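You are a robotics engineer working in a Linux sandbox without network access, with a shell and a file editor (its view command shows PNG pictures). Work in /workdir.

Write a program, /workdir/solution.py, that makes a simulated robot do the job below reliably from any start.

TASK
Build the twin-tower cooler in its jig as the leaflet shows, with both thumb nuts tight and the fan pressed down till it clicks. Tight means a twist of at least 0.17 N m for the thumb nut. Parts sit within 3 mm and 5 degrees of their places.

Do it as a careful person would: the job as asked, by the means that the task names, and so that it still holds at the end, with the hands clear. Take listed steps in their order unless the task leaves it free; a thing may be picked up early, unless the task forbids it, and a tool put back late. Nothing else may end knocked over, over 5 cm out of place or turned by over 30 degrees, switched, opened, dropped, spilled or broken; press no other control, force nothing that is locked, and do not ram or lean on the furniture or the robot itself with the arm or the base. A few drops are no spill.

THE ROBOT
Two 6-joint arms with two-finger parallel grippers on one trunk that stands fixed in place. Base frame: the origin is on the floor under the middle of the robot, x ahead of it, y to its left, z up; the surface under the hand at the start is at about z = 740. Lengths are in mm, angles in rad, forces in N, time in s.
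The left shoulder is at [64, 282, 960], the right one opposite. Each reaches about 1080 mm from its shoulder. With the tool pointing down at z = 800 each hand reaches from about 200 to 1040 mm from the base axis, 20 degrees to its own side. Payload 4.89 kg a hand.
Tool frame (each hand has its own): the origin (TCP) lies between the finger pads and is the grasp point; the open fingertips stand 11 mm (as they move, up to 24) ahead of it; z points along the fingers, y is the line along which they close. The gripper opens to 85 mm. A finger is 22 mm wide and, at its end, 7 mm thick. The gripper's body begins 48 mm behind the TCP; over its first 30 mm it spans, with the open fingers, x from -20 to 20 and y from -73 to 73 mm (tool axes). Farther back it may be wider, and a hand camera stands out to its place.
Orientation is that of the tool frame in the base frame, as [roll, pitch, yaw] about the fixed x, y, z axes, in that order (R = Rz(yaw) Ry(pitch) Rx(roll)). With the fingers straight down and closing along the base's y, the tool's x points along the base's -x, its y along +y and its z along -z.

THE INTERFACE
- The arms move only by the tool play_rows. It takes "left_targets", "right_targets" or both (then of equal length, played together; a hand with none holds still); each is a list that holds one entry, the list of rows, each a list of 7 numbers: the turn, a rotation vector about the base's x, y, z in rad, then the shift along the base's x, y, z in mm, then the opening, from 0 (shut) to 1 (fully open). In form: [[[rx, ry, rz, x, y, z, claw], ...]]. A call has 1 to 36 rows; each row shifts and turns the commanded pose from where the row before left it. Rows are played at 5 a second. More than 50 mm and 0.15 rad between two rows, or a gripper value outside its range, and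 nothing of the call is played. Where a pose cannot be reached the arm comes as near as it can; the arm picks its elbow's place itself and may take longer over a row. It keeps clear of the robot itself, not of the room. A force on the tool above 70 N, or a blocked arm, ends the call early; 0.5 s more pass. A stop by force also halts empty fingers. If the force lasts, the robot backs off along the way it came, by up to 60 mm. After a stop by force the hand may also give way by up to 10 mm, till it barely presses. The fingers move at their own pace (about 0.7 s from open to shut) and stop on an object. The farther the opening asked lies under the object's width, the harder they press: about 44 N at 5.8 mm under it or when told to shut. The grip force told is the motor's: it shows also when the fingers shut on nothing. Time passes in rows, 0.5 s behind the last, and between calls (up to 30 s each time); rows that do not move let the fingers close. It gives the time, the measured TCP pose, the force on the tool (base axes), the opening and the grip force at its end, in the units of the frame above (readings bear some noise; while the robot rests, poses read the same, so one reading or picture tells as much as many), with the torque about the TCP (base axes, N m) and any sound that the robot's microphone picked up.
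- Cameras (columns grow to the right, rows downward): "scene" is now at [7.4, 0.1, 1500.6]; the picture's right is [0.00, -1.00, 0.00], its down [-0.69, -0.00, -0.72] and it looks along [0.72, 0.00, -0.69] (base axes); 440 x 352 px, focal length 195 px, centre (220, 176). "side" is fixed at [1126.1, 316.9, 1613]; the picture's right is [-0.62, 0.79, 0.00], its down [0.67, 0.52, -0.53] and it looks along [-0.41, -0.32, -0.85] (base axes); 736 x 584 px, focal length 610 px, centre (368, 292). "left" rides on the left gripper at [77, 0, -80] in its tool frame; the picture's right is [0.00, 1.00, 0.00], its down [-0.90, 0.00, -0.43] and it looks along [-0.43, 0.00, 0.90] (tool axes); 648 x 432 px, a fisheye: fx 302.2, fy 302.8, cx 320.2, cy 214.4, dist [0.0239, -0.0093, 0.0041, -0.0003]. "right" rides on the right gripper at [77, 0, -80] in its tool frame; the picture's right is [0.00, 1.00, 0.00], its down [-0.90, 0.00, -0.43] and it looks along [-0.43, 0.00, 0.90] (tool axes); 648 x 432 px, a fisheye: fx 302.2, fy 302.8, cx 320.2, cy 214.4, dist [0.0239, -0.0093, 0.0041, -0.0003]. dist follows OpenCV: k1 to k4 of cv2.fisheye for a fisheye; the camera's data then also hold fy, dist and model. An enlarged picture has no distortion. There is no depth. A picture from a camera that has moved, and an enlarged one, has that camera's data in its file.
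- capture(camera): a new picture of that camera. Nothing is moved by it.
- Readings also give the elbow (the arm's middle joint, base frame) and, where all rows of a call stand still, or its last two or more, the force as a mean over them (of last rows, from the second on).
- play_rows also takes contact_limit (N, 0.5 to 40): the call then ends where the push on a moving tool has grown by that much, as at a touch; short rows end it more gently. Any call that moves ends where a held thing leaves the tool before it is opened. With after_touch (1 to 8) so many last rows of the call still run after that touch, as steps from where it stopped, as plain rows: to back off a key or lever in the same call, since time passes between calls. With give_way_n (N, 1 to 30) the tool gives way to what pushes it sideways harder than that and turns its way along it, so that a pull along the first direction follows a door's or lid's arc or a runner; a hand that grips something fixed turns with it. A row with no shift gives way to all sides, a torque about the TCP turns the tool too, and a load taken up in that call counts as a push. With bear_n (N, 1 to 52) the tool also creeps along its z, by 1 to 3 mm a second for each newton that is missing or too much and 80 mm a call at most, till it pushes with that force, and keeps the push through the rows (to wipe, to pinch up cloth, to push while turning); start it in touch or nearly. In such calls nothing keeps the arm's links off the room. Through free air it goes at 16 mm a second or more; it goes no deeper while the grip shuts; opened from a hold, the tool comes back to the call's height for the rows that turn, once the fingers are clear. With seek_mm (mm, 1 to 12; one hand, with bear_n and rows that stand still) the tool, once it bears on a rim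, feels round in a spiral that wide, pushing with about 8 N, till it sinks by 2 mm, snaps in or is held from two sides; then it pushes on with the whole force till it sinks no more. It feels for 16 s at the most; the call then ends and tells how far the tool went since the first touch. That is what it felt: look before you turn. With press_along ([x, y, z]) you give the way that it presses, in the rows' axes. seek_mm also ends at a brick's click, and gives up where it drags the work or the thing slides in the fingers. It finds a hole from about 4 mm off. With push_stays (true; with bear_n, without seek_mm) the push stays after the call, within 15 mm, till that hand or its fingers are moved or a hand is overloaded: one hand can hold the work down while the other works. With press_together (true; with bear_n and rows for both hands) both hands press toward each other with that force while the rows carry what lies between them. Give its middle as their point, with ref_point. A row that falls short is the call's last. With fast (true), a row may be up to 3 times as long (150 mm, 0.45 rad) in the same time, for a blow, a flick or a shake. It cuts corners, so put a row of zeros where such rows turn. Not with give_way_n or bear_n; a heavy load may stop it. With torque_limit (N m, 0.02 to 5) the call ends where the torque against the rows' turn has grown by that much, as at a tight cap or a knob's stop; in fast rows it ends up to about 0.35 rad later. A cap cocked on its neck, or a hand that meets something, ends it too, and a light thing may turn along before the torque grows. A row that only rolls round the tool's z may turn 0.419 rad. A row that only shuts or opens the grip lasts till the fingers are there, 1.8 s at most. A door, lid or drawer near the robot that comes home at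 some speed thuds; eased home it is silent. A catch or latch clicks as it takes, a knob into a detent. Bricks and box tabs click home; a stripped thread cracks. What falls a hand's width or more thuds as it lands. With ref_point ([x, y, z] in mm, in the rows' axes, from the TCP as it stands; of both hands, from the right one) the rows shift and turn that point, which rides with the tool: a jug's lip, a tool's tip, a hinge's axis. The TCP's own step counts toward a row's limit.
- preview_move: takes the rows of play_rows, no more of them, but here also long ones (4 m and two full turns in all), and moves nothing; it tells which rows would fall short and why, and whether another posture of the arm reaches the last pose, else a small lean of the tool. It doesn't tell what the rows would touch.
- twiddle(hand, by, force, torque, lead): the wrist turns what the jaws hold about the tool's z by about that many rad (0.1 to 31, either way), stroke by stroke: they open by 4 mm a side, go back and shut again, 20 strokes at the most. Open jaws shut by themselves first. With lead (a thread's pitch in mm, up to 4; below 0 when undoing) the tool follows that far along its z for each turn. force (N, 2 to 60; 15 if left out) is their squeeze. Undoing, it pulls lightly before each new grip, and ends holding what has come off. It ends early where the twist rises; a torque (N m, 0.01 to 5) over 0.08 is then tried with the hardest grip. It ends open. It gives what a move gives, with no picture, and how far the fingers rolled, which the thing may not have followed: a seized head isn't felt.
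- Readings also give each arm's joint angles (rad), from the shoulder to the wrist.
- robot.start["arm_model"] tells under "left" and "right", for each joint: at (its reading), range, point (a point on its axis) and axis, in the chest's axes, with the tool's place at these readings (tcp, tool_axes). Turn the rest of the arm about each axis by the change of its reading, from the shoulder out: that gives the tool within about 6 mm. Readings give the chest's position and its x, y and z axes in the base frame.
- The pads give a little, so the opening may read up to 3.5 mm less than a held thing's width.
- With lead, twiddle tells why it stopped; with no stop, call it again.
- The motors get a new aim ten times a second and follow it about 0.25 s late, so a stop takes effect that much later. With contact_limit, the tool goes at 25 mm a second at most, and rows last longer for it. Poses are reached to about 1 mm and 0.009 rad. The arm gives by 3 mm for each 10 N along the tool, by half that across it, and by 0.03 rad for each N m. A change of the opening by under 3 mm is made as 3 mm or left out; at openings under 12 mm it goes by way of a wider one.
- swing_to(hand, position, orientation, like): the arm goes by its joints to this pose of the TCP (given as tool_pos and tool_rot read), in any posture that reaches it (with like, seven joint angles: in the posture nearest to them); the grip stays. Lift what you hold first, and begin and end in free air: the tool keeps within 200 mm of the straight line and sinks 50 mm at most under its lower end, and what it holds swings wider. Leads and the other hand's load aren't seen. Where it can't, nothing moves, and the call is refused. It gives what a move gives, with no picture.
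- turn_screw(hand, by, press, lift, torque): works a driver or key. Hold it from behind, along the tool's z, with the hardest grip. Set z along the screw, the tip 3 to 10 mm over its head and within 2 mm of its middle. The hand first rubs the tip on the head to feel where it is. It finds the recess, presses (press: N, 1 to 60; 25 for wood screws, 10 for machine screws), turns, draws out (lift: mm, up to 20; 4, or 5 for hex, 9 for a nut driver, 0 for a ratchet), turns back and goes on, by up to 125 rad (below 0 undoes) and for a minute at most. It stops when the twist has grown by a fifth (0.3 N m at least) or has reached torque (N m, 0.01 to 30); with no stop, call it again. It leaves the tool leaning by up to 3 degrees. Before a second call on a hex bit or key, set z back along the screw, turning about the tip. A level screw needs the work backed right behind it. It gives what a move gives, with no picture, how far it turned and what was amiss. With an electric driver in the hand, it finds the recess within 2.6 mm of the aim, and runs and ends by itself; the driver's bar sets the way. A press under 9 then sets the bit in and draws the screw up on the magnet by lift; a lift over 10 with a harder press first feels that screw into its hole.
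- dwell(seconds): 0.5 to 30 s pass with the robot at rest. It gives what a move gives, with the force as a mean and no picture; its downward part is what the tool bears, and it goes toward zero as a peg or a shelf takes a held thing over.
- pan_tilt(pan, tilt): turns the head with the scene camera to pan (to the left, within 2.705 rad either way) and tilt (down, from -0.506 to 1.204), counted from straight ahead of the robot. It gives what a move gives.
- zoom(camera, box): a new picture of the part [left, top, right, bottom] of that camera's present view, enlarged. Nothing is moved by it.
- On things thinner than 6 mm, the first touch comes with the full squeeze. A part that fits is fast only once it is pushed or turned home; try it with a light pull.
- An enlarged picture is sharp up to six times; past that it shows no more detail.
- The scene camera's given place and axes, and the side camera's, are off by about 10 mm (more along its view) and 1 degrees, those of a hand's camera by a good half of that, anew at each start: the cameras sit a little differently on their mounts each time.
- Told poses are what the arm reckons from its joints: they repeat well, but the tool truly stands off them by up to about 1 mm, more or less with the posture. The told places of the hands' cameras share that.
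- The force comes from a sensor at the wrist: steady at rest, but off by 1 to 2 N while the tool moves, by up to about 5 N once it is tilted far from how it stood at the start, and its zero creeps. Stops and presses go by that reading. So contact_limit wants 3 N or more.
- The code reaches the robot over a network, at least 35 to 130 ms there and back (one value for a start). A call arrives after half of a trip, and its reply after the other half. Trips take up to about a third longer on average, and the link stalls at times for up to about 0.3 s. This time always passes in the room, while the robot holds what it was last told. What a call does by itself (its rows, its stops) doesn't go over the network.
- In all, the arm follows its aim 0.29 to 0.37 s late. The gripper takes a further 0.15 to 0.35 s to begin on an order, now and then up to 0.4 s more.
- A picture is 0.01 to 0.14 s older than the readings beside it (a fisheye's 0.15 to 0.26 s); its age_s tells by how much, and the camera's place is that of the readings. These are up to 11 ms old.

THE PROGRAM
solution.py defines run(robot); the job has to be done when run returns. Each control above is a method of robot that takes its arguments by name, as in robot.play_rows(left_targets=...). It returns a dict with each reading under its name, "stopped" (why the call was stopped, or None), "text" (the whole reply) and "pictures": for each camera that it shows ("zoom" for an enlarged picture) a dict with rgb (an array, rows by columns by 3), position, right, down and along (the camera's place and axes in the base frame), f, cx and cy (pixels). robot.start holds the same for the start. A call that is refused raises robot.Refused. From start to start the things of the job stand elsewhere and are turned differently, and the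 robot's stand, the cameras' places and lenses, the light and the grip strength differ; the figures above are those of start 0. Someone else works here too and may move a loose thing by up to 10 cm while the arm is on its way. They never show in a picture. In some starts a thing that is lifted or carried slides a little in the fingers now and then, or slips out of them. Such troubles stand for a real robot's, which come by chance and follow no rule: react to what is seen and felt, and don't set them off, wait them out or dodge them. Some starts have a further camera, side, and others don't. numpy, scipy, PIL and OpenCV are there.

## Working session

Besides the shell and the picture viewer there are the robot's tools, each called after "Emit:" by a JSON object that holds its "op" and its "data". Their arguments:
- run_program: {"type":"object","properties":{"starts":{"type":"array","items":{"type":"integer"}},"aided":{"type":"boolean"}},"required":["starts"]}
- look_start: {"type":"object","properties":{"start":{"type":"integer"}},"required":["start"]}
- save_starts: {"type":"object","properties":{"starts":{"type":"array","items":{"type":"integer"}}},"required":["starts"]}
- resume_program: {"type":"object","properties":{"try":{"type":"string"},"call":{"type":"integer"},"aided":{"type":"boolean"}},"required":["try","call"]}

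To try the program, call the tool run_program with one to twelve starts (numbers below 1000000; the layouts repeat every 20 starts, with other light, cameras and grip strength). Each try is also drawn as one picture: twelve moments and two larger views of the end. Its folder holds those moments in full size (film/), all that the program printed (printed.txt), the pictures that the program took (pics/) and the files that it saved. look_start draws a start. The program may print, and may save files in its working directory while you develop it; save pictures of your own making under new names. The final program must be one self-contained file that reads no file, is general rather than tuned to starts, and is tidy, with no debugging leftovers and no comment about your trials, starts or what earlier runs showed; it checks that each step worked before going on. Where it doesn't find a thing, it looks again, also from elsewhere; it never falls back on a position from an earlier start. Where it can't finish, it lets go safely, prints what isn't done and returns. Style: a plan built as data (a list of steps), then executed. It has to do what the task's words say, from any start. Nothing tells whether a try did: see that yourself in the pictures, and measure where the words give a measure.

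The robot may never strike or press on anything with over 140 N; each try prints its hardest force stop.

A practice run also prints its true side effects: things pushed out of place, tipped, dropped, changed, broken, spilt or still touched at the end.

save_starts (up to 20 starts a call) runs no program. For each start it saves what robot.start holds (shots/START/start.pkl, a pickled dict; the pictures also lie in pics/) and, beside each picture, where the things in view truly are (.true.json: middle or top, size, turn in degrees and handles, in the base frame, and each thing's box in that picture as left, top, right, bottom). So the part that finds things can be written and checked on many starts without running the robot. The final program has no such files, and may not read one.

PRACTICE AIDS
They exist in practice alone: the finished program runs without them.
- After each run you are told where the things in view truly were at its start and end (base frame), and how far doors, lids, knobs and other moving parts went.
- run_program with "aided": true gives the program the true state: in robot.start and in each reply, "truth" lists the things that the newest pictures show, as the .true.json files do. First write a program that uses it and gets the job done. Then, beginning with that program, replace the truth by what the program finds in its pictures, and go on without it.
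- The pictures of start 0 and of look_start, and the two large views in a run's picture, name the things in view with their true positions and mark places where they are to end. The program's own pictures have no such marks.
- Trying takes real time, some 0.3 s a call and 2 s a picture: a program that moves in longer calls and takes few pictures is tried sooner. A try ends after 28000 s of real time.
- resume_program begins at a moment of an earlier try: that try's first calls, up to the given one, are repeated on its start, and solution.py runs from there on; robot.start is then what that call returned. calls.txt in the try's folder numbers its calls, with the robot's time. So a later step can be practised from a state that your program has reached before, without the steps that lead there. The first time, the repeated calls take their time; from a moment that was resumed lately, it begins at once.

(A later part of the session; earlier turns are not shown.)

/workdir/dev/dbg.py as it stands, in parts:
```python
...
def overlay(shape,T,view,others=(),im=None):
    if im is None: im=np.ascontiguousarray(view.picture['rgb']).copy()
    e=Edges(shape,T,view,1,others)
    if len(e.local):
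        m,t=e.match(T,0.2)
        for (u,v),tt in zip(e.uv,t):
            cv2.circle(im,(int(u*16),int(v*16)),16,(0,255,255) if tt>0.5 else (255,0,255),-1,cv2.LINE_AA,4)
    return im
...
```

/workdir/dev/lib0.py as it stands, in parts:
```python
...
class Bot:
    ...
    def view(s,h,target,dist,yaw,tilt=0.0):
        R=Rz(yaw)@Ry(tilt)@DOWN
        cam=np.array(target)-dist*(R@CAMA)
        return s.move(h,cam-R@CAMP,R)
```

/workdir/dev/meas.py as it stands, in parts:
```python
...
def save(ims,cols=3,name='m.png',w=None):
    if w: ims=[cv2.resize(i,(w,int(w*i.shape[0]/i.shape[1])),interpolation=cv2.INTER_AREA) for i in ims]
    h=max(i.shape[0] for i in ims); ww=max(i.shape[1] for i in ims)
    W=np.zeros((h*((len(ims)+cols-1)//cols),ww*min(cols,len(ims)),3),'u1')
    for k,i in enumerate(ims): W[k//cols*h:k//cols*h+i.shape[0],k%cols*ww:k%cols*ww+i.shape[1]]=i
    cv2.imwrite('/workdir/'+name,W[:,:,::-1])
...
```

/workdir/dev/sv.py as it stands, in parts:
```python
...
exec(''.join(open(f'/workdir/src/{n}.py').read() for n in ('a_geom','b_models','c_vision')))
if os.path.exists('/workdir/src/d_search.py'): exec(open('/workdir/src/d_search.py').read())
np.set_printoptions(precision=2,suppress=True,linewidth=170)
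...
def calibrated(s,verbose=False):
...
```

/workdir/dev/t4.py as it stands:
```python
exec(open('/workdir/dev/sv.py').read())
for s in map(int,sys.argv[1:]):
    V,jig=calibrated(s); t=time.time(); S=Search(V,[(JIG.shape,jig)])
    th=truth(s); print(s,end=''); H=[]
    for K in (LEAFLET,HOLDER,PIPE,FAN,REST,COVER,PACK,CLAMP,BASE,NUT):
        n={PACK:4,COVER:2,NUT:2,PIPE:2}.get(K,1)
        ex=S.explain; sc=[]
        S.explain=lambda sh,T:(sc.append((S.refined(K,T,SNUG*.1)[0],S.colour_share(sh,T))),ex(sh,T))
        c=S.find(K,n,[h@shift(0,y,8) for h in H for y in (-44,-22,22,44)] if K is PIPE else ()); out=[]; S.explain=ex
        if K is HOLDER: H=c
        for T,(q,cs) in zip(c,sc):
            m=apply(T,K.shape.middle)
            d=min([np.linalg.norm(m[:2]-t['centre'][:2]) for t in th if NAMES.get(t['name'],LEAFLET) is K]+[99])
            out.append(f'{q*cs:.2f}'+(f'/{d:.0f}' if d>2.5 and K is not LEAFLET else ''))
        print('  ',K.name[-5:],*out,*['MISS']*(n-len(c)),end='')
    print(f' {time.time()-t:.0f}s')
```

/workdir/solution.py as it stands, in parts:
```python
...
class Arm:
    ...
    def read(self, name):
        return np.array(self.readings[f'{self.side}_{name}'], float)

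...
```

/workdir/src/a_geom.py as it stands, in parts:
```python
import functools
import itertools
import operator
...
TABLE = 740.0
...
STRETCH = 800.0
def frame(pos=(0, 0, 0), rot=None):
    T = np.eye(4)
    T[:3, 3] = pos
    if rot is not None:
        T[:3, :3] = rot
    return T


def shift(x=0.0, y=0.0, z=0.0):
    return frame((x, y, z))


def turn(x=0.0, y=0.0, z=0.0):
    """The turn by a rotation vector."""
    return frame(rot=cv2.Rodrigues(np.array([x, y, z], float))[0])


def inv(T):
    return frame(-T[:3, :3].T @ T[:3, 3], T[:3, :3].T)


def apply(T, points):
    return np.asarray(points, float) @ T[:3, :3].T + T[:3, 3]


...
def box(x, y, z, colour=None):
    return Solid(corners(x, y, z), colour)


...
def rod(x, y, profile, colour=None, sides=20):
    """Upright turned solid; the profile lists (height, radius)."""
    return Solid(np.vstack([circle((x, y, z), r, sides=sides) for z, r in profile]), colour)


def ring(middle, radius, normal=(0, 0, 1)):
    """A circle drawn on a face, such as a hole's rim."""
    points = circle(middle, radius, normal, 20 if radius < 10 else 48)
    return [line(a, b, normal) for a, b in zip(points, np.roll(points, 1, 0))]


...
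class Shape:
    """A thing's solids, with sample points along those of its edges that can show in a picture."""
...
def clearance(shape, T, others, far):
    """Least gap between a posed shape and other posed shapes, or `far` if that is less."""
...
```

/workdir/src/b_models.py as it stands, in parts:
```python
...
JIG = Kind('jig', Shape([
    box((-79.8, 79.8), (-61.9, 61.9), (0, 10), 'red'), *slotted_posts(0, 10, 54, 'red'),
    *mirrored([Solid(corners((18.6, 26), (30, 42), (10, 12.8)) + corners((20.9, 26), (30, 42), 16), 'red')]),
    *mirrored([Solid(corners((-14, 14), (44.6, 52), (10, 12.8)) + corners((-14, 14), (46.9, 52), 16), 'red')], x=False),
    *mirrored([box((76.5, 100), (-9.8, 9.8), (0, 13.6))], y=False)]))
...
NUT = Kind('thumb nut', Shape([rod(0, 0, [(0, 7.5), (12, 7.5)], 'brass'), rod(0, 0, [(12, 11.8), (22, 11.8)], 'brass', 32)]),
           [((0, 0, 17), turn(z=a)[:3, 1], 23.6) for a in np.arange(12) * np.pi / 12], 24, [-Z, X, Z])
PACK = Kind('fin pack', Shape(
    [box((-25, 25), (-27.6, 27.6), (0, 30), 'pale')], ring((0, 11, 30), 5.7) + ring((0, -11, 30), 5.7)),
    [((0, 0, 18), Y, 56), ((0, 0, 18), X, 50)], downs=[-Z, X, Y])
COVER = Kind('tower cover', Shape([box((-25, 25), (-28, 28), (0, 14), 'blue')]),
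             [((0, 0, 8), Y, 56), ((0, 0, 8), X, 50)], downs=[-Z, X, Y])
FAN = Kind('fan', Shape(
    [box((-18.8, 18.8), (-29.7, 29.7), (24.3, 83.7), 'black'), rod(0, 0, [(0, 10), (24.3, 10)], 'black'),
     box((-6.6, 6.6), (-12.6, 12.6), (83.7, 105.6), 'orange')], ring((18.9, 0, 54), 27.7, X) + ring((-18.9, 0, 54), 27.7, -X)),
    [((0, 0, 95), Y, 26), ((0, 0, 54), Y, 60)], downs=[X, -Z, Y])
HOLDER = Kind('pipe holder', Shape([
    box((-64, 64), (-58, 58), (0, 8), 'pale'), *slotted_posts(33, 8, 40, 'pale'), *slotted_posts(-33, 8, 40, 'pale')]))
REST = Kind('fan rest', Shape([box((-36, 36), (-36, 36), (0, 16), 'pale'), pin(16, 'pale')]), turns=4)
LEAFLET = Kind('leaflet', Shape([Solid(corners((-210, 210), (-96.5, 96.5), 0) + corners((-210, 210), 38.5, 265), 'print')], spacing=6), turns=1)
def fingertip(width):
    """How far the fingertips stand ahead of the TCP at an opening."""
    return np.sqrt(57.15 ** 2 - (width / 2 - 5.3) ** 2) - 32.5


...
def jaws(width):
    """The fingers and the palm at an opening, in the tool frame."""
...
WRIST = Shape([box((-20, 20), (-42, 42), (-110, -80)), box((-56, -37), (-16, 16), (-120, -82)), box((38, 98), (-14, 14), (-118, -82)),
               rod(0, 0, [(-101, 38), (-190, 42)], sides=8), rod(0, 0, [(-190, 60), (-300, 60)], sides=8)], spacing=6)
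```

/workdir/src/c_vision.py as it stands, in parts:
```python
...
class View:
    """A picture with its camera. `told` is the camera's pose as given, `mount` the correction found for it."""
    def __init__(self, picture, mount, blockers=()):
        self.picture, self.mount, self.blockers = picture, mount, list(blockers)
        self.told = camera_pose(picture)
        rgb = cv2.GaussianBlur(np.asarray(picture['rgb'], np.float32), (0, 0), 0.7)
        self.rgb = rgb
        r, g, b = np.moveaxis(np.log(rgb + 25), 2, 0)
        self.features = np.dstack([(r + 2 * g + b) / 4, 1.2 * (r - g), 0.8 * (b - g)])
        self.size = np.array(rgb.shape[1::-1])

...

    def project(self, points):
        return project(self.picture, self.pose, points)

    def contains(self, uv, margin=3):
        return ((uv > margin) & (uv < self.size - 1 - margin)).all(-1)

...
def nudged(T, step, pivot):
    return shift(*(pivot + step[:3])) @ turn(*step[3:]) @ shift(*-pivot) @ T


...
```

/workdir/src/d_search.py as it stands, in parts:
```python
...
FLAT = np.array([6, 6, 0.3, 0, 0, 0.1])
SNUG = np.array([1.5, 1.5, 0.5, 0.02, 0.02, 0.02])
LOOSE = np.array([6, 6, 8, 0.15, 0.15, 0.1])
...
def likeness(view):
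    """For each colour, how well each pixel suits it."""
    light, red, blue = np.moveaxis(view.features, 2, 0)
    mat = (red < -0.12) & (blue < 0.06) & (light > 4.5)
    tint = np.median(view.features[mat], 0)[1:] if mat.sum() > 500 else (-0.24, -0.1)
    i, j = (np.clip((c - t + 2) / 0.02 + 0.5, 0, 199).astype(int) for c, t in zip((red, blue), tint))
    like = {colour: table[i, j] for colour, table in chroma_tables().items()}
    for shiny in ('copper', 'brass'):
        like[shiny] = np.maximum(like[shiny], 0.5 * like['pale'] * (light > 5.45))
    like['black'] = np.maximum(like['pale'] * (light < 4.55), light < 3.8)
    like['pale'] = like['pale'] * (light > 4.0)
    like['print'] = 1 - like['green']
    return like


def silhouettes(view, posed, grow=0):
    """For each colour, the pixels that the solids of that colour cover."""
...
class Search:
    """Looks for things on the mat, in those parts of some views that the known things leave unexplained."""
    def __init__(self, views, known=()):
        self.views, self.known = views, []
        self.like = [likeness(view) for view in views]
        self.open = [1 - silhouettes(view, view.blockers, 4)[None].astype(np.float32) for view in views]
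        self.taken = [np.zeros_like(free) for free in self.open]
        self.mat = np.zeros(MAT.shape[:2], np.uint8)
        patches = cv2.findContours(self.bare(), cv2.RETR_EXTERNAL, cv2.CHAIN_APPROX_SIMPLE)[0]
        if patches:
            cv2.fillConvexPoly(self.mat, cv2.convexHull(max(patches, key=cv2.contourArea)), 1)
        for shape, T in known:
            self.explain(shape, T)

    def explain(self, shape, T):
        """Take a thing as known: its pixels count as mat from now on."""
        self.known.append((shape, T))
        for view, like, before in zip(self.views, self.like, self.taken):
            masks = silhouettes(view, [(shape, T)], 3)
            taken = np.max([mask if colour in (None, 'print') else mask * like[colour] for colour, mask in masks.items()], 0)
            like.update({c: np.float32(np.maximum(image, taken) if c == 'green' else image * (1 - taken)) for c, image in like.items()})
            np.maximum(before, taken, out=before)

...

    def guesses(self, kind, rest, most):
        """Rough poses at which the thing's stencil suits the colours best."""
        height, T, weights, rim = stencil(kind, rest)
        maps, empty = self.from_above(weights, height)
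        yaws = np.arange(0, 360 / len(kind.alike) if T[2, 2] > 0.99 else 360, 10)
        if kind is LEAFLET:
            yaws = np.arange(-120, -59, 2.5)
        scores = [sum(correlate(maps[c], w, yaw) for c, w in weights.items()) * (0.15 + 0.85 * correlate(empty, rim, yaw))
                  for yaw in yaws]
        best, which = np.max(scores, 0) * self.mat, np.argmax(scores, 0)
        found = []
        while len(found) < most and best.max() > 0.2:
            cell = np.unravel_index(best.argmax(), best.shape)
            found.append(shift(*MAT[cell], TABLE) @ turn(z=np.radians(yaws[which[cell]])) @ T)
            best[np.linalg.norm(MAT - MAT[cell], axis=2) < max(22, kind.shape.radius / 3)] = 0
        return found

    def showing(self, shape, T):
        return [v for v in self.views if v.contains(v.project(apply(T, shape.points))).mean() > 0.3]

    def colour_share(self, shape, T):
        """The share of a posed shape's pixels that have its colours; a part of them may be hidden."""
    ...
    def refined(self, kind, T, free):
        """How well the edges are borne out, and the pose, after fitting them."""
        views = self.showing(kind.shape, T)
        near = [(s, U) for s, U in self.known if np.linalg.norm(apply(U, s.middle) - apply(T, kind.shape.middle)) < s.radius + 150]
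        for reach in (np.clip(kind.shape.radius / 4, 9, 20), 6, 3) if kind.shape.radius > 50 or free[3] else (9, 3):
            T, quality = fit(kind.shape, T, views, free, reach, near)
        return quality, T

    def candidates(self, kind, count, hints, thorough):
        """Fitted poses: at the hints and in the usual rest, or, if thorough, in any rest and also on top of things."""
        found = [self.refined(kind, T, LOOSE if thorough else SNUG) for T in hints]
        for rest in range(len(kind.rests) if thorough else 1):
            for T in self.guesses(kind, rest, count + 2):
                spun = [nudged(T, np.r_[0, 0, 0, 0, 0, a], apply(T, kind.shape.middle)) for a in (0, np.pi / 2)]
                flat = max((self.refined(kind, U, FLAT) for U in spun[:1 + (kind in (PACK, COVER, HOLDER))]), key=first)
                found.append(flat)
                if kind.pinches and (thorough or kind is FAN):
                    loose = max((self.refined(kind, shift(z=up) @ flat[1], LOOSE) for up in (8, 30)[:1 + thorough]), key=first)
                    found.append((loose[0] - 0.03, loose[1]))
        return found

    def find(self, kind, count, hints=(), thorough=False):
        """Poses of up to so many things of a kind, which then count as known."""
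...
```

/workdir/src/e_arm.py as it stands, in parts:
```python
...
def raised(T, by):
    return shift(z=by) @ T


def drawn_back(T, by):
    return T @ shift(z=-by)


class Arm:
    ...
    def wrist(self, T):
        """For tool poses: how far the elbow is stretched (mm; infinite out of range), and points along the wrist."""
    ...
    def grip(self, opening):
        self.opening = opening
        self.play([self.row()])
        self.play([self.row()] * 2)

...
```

```bash
cd /workdir && sed -n '628,650p' runs/011_start19/solution.py | cut -c1-200; grep -c . runs/011_start19/log.txt; tail -22 runs/011_start19/log.txt | cut -c1-260; python - <<'E'
import resource,sys
sys.argv=['x','120']
exec(open('/workdir/dev/t4.py').read())
print(resource.getrusage(0).ru_maxrss/1e3)
E
```

```text
    def nut():
        r = robot.zoom(camera='left', box=[220, 280, 420, 432])
        log([(t['centre'], t['yaw']) for t in r['truth'] if 'nut' in t['name'] or 'clamp' in t['name']])
    L.grip(33)
    home = shift(712.9, 149.8, 813.6) @ turn(z=np.radians(114)) @ DOWN
    L.go(raised(home, 5) @ turn(x=0.03), home)
    for k in range(14):
        rows = []
        for j in range(4):
            L.opening = 17; rows += [L.row()] + [L.row((0, 0, -0.415))] * 2 + [L.row()]
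            L.opening = 33; rows += [L.row()] + [L.row((0, 0, 0.415))] * 2 + [L.row()]
        r = L.play(rows, torque_limit=0.1)
        nut()
        if r['stopped']: break
    r = L.call('dwell', seconds=1)
32
[([680.0, 149.0, 770.0], -90.0), ([714.0, 149.0, 785.0], 94.0), ([526.0, -55.0, 751.0], -25.0)]
  [219.8] left play_rows n=32 {'torque_limit': 0.1} -> [712.7 149.6 814. ] [  0.06  -0.16 114.  ] F[-0.4 -0.1  0.5] M[-0.01 -0.07  0.02] w33.6 g0.2 (10.8s)  {"left joints allow a turn about the tool's z of": [5.236, -0.873]}
[([680.0, 149.0, 770.0], -90.0), ([714.0, 149.0, 784.0], -94.0), ([526.0, -55.0, 751.0], -25.0)]
  [231.7] left play_rows n=32 {'torque_limit': 0.1} -> [712.8 149.5 813.6] [ -0.09  -0.39 113.88] F[-0.8 -0.2  0.1] M[ 0.04 -0.13  0.  ] w33.6 g0.0 (10.9s)  {"left joints allow a turn about the tool's z of": [5.236, -0.873]}
[([680.0, 149.0, 770.0], -90.0), ([714.0, 149.0, 784.0], 76.0), ([526.0, -55.0, 751.0], -25.0)]
  [243.5] left play_rows n=32 {'torque_limit': 0.1} -> [712.7 149.6 814.1] [ -0.09  -0.39 113.88] F[-0.6 -0.2  0.2] M[ 0.03 -0.09  0.  ] w33.6 g0.1 (11.4s)  {"left joints allow a turn about the tool's z of": [5.236, -0.873]}
[([680.0, 149.0, 770.0], -90.0), ([714.0, 150.0, 783.0], -112.0), ([526.0, -55.0, 751.0], -25.0)]
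  [255.7] left play_rows n=32 {'torque_limit': 0.1} -> [712.8 149.6 813.9] [  0.06  -0.41 114.11] F[-0.7 -0.1  0.2] M[-0.01 -0.12  0.01] w33.6 g0.1 (12.0s)  {"left joints allow a turn about the tool's z of": [5.236, -0.873]}
[([680.0, 149.0, 770.0], -90.0), ([714.0, 150.0, 783.0], 58.0), ([526.0, -55.0, 751.0], -25.0)]
  [267.3] left play_rows n=32 {'torque_limit': 0.1} -> [712.8 149.7 814.2] [  0.1   -0.35 114.11] F[-0.3 -0.6  1. ] M[ 0.08 -0.05  0.  ] w33.2 g0.1 (13.0s)  {"left joints allow a turn about the tool's z of": [5.236, -0.873]}
[([680.0, 149.0, 770.0], -90.0), ([714.0, 150.0, 782.0], -124.0), ([526.0, -55.0, 751.0], -25.0)]
  [279.5] left play_rows n=32 {'torque_limit': 0.1} -> [712.8 149.7 814. ] [ -0.06  -0.09 114.11] F[-0.4 -0.4  0.5] M[ 0.04 -0.05  0.  ] w33.2 g0.0 (13.4s)  {"left joints allow a turn about the tool's z of": [5.236, -0.873]}
[([680.0, 149.0, 770.0], -90.0), ([713.0, 150.0, 782.0], 63.0), ([526.0, -55.0, 751.0], -25.0)]
  [291.5] left play_rows n=32 {'torque_limit': 0.1} -> [712.6 150.  813.4] [  0.02   0.02 113.82] F[-0.4 -0.5  0.4] M[ 0.06 -0.08  0.  ] w33.6 g0.0 (12.4s)  {"left joints allow a turn about the tool's z of": [5.236, -0.873]}
[([680.0, 150.0, 770.0], -90.0), ([713.0, 150.0, 781.0], -77.0), ([526.0, -55.0, 751.0], -25.0)]
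  [303.5] left play_rows n=32 {'torque_limit': 0.1} -> [713.  150.2 814. ] [  0.23  -0.02 114.  ] F[-0.4 -0.8  0.3] M[ 0.09 -0.08  0.01] w33.6 g0.1 (11.4s)  {"left joints allow a turn about the tool's z of": [5.236, -0.873]}
[([680.0, 150.0, 770.0], -90.0), ([713.0, 150.0, 781.0], 135.0), ([526.0, -55.0, 751.0], -25.0)]
  [315.9] left play_rows n=32 {'torque_limit': 0.1} -> [712.6 150.  813.6] [  0.21  -0.18 114.22] F[-0.5 -0.6  0.3] M[ 0.1  -0.07  0.  ] w32.8 g0.0 (13.6s)  {"left joints allow a turn about the tool's z of": [5.236, -0.873]}
[([681.0, 150.0, 770.0], -90.0), ([714.0, 150.0, 781.0], 127.0), ([526.0, -55.0, 751.0], -25.0)]
  [327.6] left play_rows n=32 {'torque_limit': 0.1} -> [712.7 149.9 813.7] [  0.08  -0.26 113.99] F[-0.4 -1.   0.3] M[ 0.13 -0.06  0.  ] w33.6 g0.0 (11.8s)  {"left joints allow a turn about the tool's z of": [5.236, -0.873]}
[([681.0, 150.0, 770.0], -90.0), ([714.0, 150.0, 781.0], 127.0), ([526.0, -55.0, 751.0], -25.0)]
  [329.3] left dwell n=0 {'seconds': 1} -> [712.7 149.9 813.7] [  0.07  -0.26 113.88] F[-0.4 -0.5  0.6] M[ 0.05 -0.06  0.  ] w33.6 g0.0 (0.9s)  
120   aflet 0.70   older 0.55    pipe 0.58 0.55   fan 0.47    rest MISS   cover 0.78 0.76    pack 0.64 0.56 0.56 0.54   block 0.53    base 0.51   b nut 0.73 0.70 20s
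605.464
```

```bash
cd /workdir && python - <<'E'
s=open('/workdir/src/d_search.py').read()
s=s.replace("""        self.views, self.known = views, []
        self.like = [likeness(view) for view in views]
        self.open = [1 - silhouettes(view, view.blockers, 4)[None].astype(np.float32) for view in views]
""","""        self.sharp, self.views, self.known = views, [view.halved() for view in views], []
        self.like = [likeness(view) for view in self.views]
        self.open = [1 - silhouettes(view, view.blockers, 2)[None].astype(np.float32) for view in self.views]
""")
s=s.replace("silhouettes(view, [(shape, T)], 3)","silhouettes(view, [(shape, T)], 2)").replace("return [v for v in self.views if v.contains","return [v for v in self.sharp if v.contains").replace("if mat.sum() > 500","if mat.sum() > 200")
open('/workdir/src/d_search.py','w').write(s)
s=open('/workdir/src/c_vision.py').read()
s=s.replace("        self.rgb = rgb\n","")
s=s.replace("""    def project(self, points):
        return project(self.picture""","""    def halved(self):
        lens = {key: self.picture[key] / 2 for key in ('f', 'cx', 'cy')}
        rgb = cv2.resize(np.asarray(self.picture['rgb']), None, fx=0.5, fy=0.5, interpolation=cv2.INTER_AREA)
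        return View({**self.picture, **lens, 'rgb': rgb}, self.mount, self.blockers)

    def project(self, points):
        return project(self.picture""")
open('/workdir/src/c_vision.py','w').write(s.rstrip()+'\n\n\n')
E
sed -i 's/^    print(f. {time.time()-t:.0f}s.)/    print(f" {time.time()-t:.0f}s",flush=True); del S.explain, S, V, ex/' dev/t4.py; python dev/t4.py $(seq 120 129)
```

```text
120   aflet 0.69   older 0.54    pipe 0.56 0.56   fan 0.46    rest MISS   cover 0.77 0.74    pack 0.62 0.55 0.54 0.53   block 0.51    base 0.50   b nut 0.71 0.69 17s
121   aflet 0.53   older 0.50    pipe 0.58 0.45/3   fan 0.56    rest 0.70   cover 0.77 0.75    pack 0.63 0.60 0.57 0.53   block 0.68    base 0.72   b nut 0.74 0.66 15s
122   aflet 0.48   older 0.51    pipe 0.63 0.47   fan 0.54    rest MISS   cover 0.76 0.73    pack 0.56 0.52 0.52 0.49   block 0.65    base 0.56   b nut 0.67 0.59 14s
123   aflet 0.61   older 0.51    pipe 0.56 0.57   fan 0.62    rest 0.66   cover 0.77 0.75    pack 0.64 0.64 0.60 0.54   block 0.65    base 0.62   b nut 0.74 0.64 20s
124   aflet 0.64   older 0.54    pipe 0.58 0.56   fan 0.46    rest 0.65   cover 0.79 0.77    pack 0.66 0.58 0.54 0.46   block 0.69    base 0.57   b nut 0.62 0.59 16s
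125   aflet 0.58   older 0.44    pipe 0.58 0.51   fan 0.55    rest 0.65   cover 0.79 0.72    pack 0.53 0.52 0.46 MISS   block 0.69    base 0.57   b nut 0.73 0.69 15s
126   aflet 0.71   older 0.52    pipe 0.60 0.52   fan 0.55    rest 0.65   cover 0.79 0.77    pack 0.61 0.60 0.54 0.50   block 0.69    base 0.62   b nut 0.73 0.68 17s
127   aflet 0.54   older 0.53    pipe 0.58 0.45   fan 0.62    rest 0.70   cover 0.80 0.72    pack 0.62 0.56 0.56 0.49   block 0.76    base 0.57   b nut 0.69 0.69 14s
128   aflet 0.64   older 0.50    pipe 0.60 0.49   fan 0.66    rest 0.70   cover 0.82 0.81    pack 0.65 0.61 0.55 0.53   block 0.61    base 0.58   b nut 0.80 0.74 17s
129   aflet 0.56   older 0.53    pipe 0.63 0.55   fan 0.59    rest 0.68   cover 0.78 0.77    pack 0.61 0.59 0.58 0.51   block 0.66    base 0.54   b nut 0.74 0.70 19s
```

```bash
cd /workdir && cat > dev/t6.py <<'E'
exec(open('/workdir/dev/sv.py').read())
ims=[]; s=125
V,jig=calibrated(s); S=Search(V,[(JIG.shape,jig)])
for K in (LEAFLET,HOLDER,FAN,REST): S.find(K,1)
for q,U in S.candidates(PACK,4,(),False):
    print(round(q,2),round(S.colour_share(PACK.shape,U),2),U[:3,3])
    if q<0.4: continue
    m=apply(U,PACK.shape.middle)
    for v in [v for v in S.showing(PACK.shape,U) if v.contains(v.project(m),30)][:3]:
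        im=overlay(PACK.shape,U,v,k=2); c=(v.project(m)*2).astype(int).clip(140,1296-140)
        ims.append(im[c[1]-140:c[1]+140,c[0]-140:c[0]+140])
save(ims,6)
E
python dev/t6.py
```

```text
0.61 0.86 [742.3  -99.59 739.46]
0.64 0.82 [750.25  -8.73 740.23]
0.27 0.84 [ 865.53 -544.63  740.01]
0.25 0.88 [ 878.92 -568.19  740.01]
0.59 0.78 [ 851.05 -139.04  739.64]
0.26 0.87 [ 793.61 -547.08  740.1 ]
```

View /workdir/m.png

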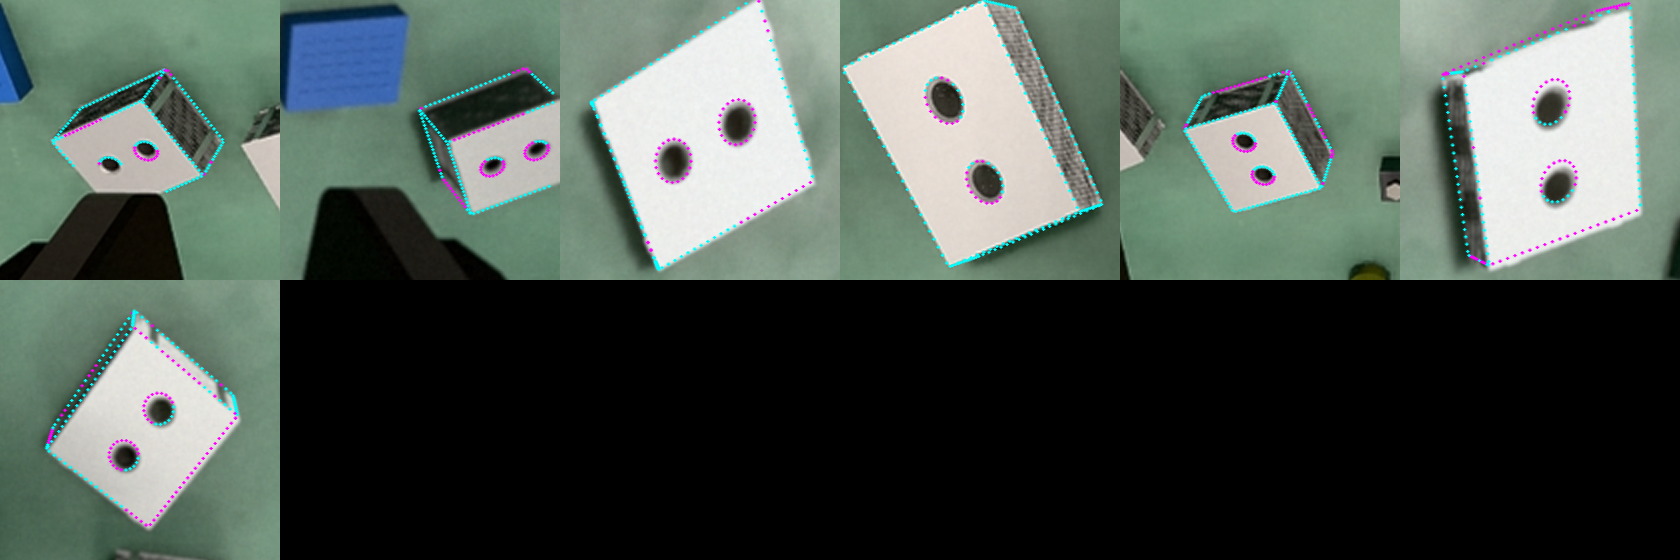

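```bash
cd /workdir && python - <<'E'
s=open('/workdir/src/d_search.py').read()
old=s[s.index("    def candidates("):]
new='''    def candidates(self, kind, hints, thorough):
        """Batches of fitted poses: at the hints and in the usual rest, or, if thorough, in any rest and on top of things."""
        yield [self.refined(kind, T, LOOSE if thorough else SNUG) for T in hints]
        for guesses in itertools.zip_longest(*(self.guesses(kind, rest) for rest in range(len(kind.rests) if thorough else 1))):
            batch = []
            for T in (T for T in guesses if T is not None and self.colour_share(kind.shape, T) > 0.45):
                spun = [nudged(T, np.r_[0, 0, 0, 0, 0, a], apply(T, kind.shape.middle)) for a in (0, np.pi / 2)]
                batch.append(max((self.refined(kind, U, FLAT) for U in spun[:1 + (kind in (PACK, COVER, HOLDER))]), key=first))
                if thorough or kind is FAN:
                    quality, T = max((self.refined(kind, shift(z=up) @ batch[-1][1], LOOSE) for up in (8, 30)[:1 + thorough]), key=first)
                    batch.append((quality - 0.03, T))
            yield batch

    def find(self, kind, count, hints=(), thorough=False):
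        """Poses of up to so many things of a kind, which then count as known."""
        pool, found = [], []

        def accept(least):
            while pool and len(found) < count:
                score, T = max(((quality * self.colour_share(kind.shape, T), T) for quality, T in pool), key=first)
                if score < least:
                    break
                found.append(T)
                self.explain(kind.shape, T)

        for batch in self.candidates(kind, hints, thorough) if count > 0 else ():
            pool += [(quality, T) for quality, T in batch if quality > 0.33]
            accept(0.5 if thorough else 0.44)
            if len(found) == count:
                break
        accept(0.33 if thorough or not kind.pinches else 0.44)
        return found
'''
s=s.replace(old,new)
s=s.replace("def guesses(self, kind, rest, most):","def guesses(self, kind, rest, most=12):")
s=s.replace("    like['print'] =","    like['fins'] = np.maximum(like['pale'], like['black'])\n    like['print'] =")
s=s.replace("SNUG = np.array([1.5, 1.5, 0.5, 0.02, 0.02, 0.02])","SNUG = np.array([2, 2, 1, 0.04, 0.04, 0.03])")
open('/workdir/src/d_search.py','w').write(s)
s=open('/workdir/src/b_models.py').read()
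s=s.replace("(0, 30), 'pale')], ring((0, 11, 30), 5.7) + ring((0, -11, 30), 5.7))","(0, 30), 'fins')], ring((0, 11, 30), 5) + ring((0, -11, 30), 5))")
s=s.replace("np.arange(12) * np.pi / 12], 24,","np.arange(6) * np.pi / 6], 24,")
s=s.replace(""",
               rod(0, 0, [(-101, 38), (-190, 42)], sides=8), rod(0, 0, [(-190, 60), (-300, 60)], sides=8)], spacing=6)""",""",
               rod(0, 0, [(-101, 38), (-190, 42)], sides=8)], spacing=6)
JIG_ROOM = Shape([box((-80, 80), (-68, 68), (0, 150))], spacing=6)""")
open('/workdir/src/b_models.py','w').write(s)
E
python dev/t4.py 120 121 122 125 127
cat > src/f_plan.py <<'E'
# ---------------------------------------------------------------- choosing grips

Thing = type('Thing', (types.SimpleNamespace,), {'__eq__': object.__eq__})
Grip = collections.namedtuple('Grip', 'arm pose width')
Move = collections.namedtuple('Move', 'grip goal final')
GRIP_ROOM = 10


@functools.lru_cache(None)
def grips(kind):
    """Tool poses in a thing's frame that pinch it, with their widths and how poor a hold each gives."""
    poses, widths, costs = [], [], []
    for (point, axis, width), sign, angle, (bite, cost) in itertools.product(
            kind.pinches, (1, -1), np.arange(24) * np.pi / 12, ((12, 0), (8, 0.2), (5, 0.5), (3, 0.9))):
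        along = turn(*angle * axis)[:3, :3] @ -Z
        T = frame(point + (bite - fingertip(width)) * along, np.column_stack([np.cross(sign * axis, along), sign * axis, along]))
        if clearance(jaws(width + 2), T, [(kind.shape, np.eye(4))], 1) > 0.3:
            poses.append(T), widths.append(width), costs.append(cost)
    return np.array(poses), widths, np.array(costs)


def room(arm, T, width, obstacles, far):
    """Least gap between a posed hand, with its wrist, and the table or the obstacles."""
    far = min(far, apply(T, jaws(width).points)[:, 2].min() - TABLE - 1, apply(T, WRIST.points)[:, 2].min() - TABLE - 5)
    far = clearance(WRIST, T, obstacles, clearance(jaws(width), T, obstacles, far))
    links = arm.wrist(T)[1]
    return min([far, *(shape.gap(apply(inv(U), links), 100) - 65 for shape, U in obstacles)])


def grip_room(grip, kind, T, obstacles):
    """Least gap, up to 6 mm, as the hand comes to a thing or leaves it, with it or without."""
    tool, wide, gap = T @ grip.pose, min(85, grip.width + GRIP_ROOM), 6.0
    for back in (0, 20, 45):
        gap = room(grip.arm, drawn_back(tool, back), wide, obstacles, gap)
        if gap < 1 or clearance(jaws(wide), drawn_back(tool, back), [(kind.shape, T)], 1) < 0.3:
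            return 0.0
    for up in (0, 25, 60):
        gap = room(grip.arm, raised(tool, up), grip.width, obstacles, gap) if gap >= 1 else gap
    return gap


def strain(arm, tools, lift):
    """How awkward tool poses are for an arm that must also draw back and rise from them; infinite out of reach."""
    stretch = np.max([arm.wrist(T)[0] for T in (tools, drawn_back(tools, 60), raised(tools, lift))], 0)
    tilt = np.arccos(np.clip(-tools[..., 2, 2], -1, 1))
    twist = 1 + tools[..., 0, 0]
    cost = (tilt / 0.5) ** 2 + 0.25 * twist + np.maximum(np.minimum(stretch, 900) - 700, 0) / 100
    return np.where((stretch < STRETCH) & (tilt < 1.6), cost, np.inf)


def next_move(arms, part, goals, stops, obstacles, lift):
    """First move of the best way to bring a part to one of the goals, by way of stops on the table if need be."""
    poses, widths, costs = grips(part.kind)
    options = [Grip(arm, T, width) for arm in arms for T, width in zip(poses, widths)]
    places = np.array([part.pose, *goals, *stops])
    ends = slice(1, 1 + len(goals))
    lifts = [60] + [lift] * len(goals) + [60] * len(stops)
    cost = np.array([np.hstack([strain(arm, T @ poses, up) + costs / 2 for arm in arms]) for T, up in zip(places, lifts)])
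    cost[ends] *= 2
    toll = 4 + 0.5 * (((places @ np.r_[part.kind.shape.middle, 1])[:, 2] - TABLE) / 15) ** 2
    toll[ends] = 0
    gaps = {}
    for _ in range(1500):
        best, ways = np.where(np.arange(len(places)) == 0, 0, np.inf), [[] for _ in places]
        for _ in range(4 if len(stops) else 1):
            onward = best[:, None] + cost
            onward[ends] = np.inf
            total = onward.min(0) + cost + toll[:, None]
            sources, held, before = onward.argmin(0), total.argmin(1), list(ways)
            for n in np.flatnonzero(total.min(1) < best):
                best[n], ways[n] = total[n, held[n]], before[sources[held[n]]] + [(sources[held[n]], held[n]), (n, held[n])]
        end = 1 + best[ends].argmin()
        if not np.isfinite(best[end]):
            return None
        unchecked = [key for key in ways[end] if key not in gaps]
        if not unchecked:
            n, g = ways[end][1]
            return Move(options[g], places[n], n == end)
        for n, g in set(unchecked):
            gaps[n, g] = grip_room(options[g], part.kind, places[n], obstacles)
            cost[n, g] += 1.5 * (1 - gaps[n, g] / 6) ** 2 if gaps[n, g] >= 1 else np.inf


E
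python - <<'E'
s=open('/workdir/src/a_geom.py').read()
s=s.replace("import functools\n","import collections\nimport functools\n")
open('/workdir/src/a_geom.py','w').write(s)
s=open('/workdir/src/f_plan.py').read()
s=s.replace("Thing = type('Thing', (types.SimpleNamespace,), {'__eq__': object.__eq__})\n","class Thing:\n    def __init__(self, kind, pose):\n        self.kind, self.pose = kind, pose\n\n\n")
open('/workdir/src/f_plan.py','w').write(s)
E
```

```text
120   aflet 0.71   older 0.54    pipe 0.57 0.55   fan 0.46    rest 0.51   cover 0.74 0.77    pack 0.59 0.67 0.58 0.56   block 0.51    base 0.50   b nut 0.69 0.71 11s
121   aflet 0.53   older 0.50    pipe 0.57 0.45/3   fan 0.56    rest 0.70   cover 0.75 0.77    pack 0.57 0.70 0.64 0.60   block 0.68    base 0.72   b nut 0.66 0.74 9s
122   aflet 0.48   older 0.51    pipe 0.63 0.47   fan 0.54    rest MISS   cover 0.76 0.74    pack 0.57 0.57 0.61 0.58   block 0.65    base 0.56   b nut 0.58 0.67 11s
125   aflet 0.59   older 0.44    pipe 0.57 0.52   fan 0.55    rest 0.65   cover 0.79 0.72    pack 0.56 0.61 0.48 0.54   block 0.69    base 0.57   b nut 0.68 0.73 16s
127   aflet 0.55   older 0.53    pipe 0.59 0.46   fan 0.62    rest 0.70   cover 0.72 0.80    pack 0.60 0.69 0.62 0.54   block 0.76    base 0.57   b nut 0.69 0.69 10s
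```

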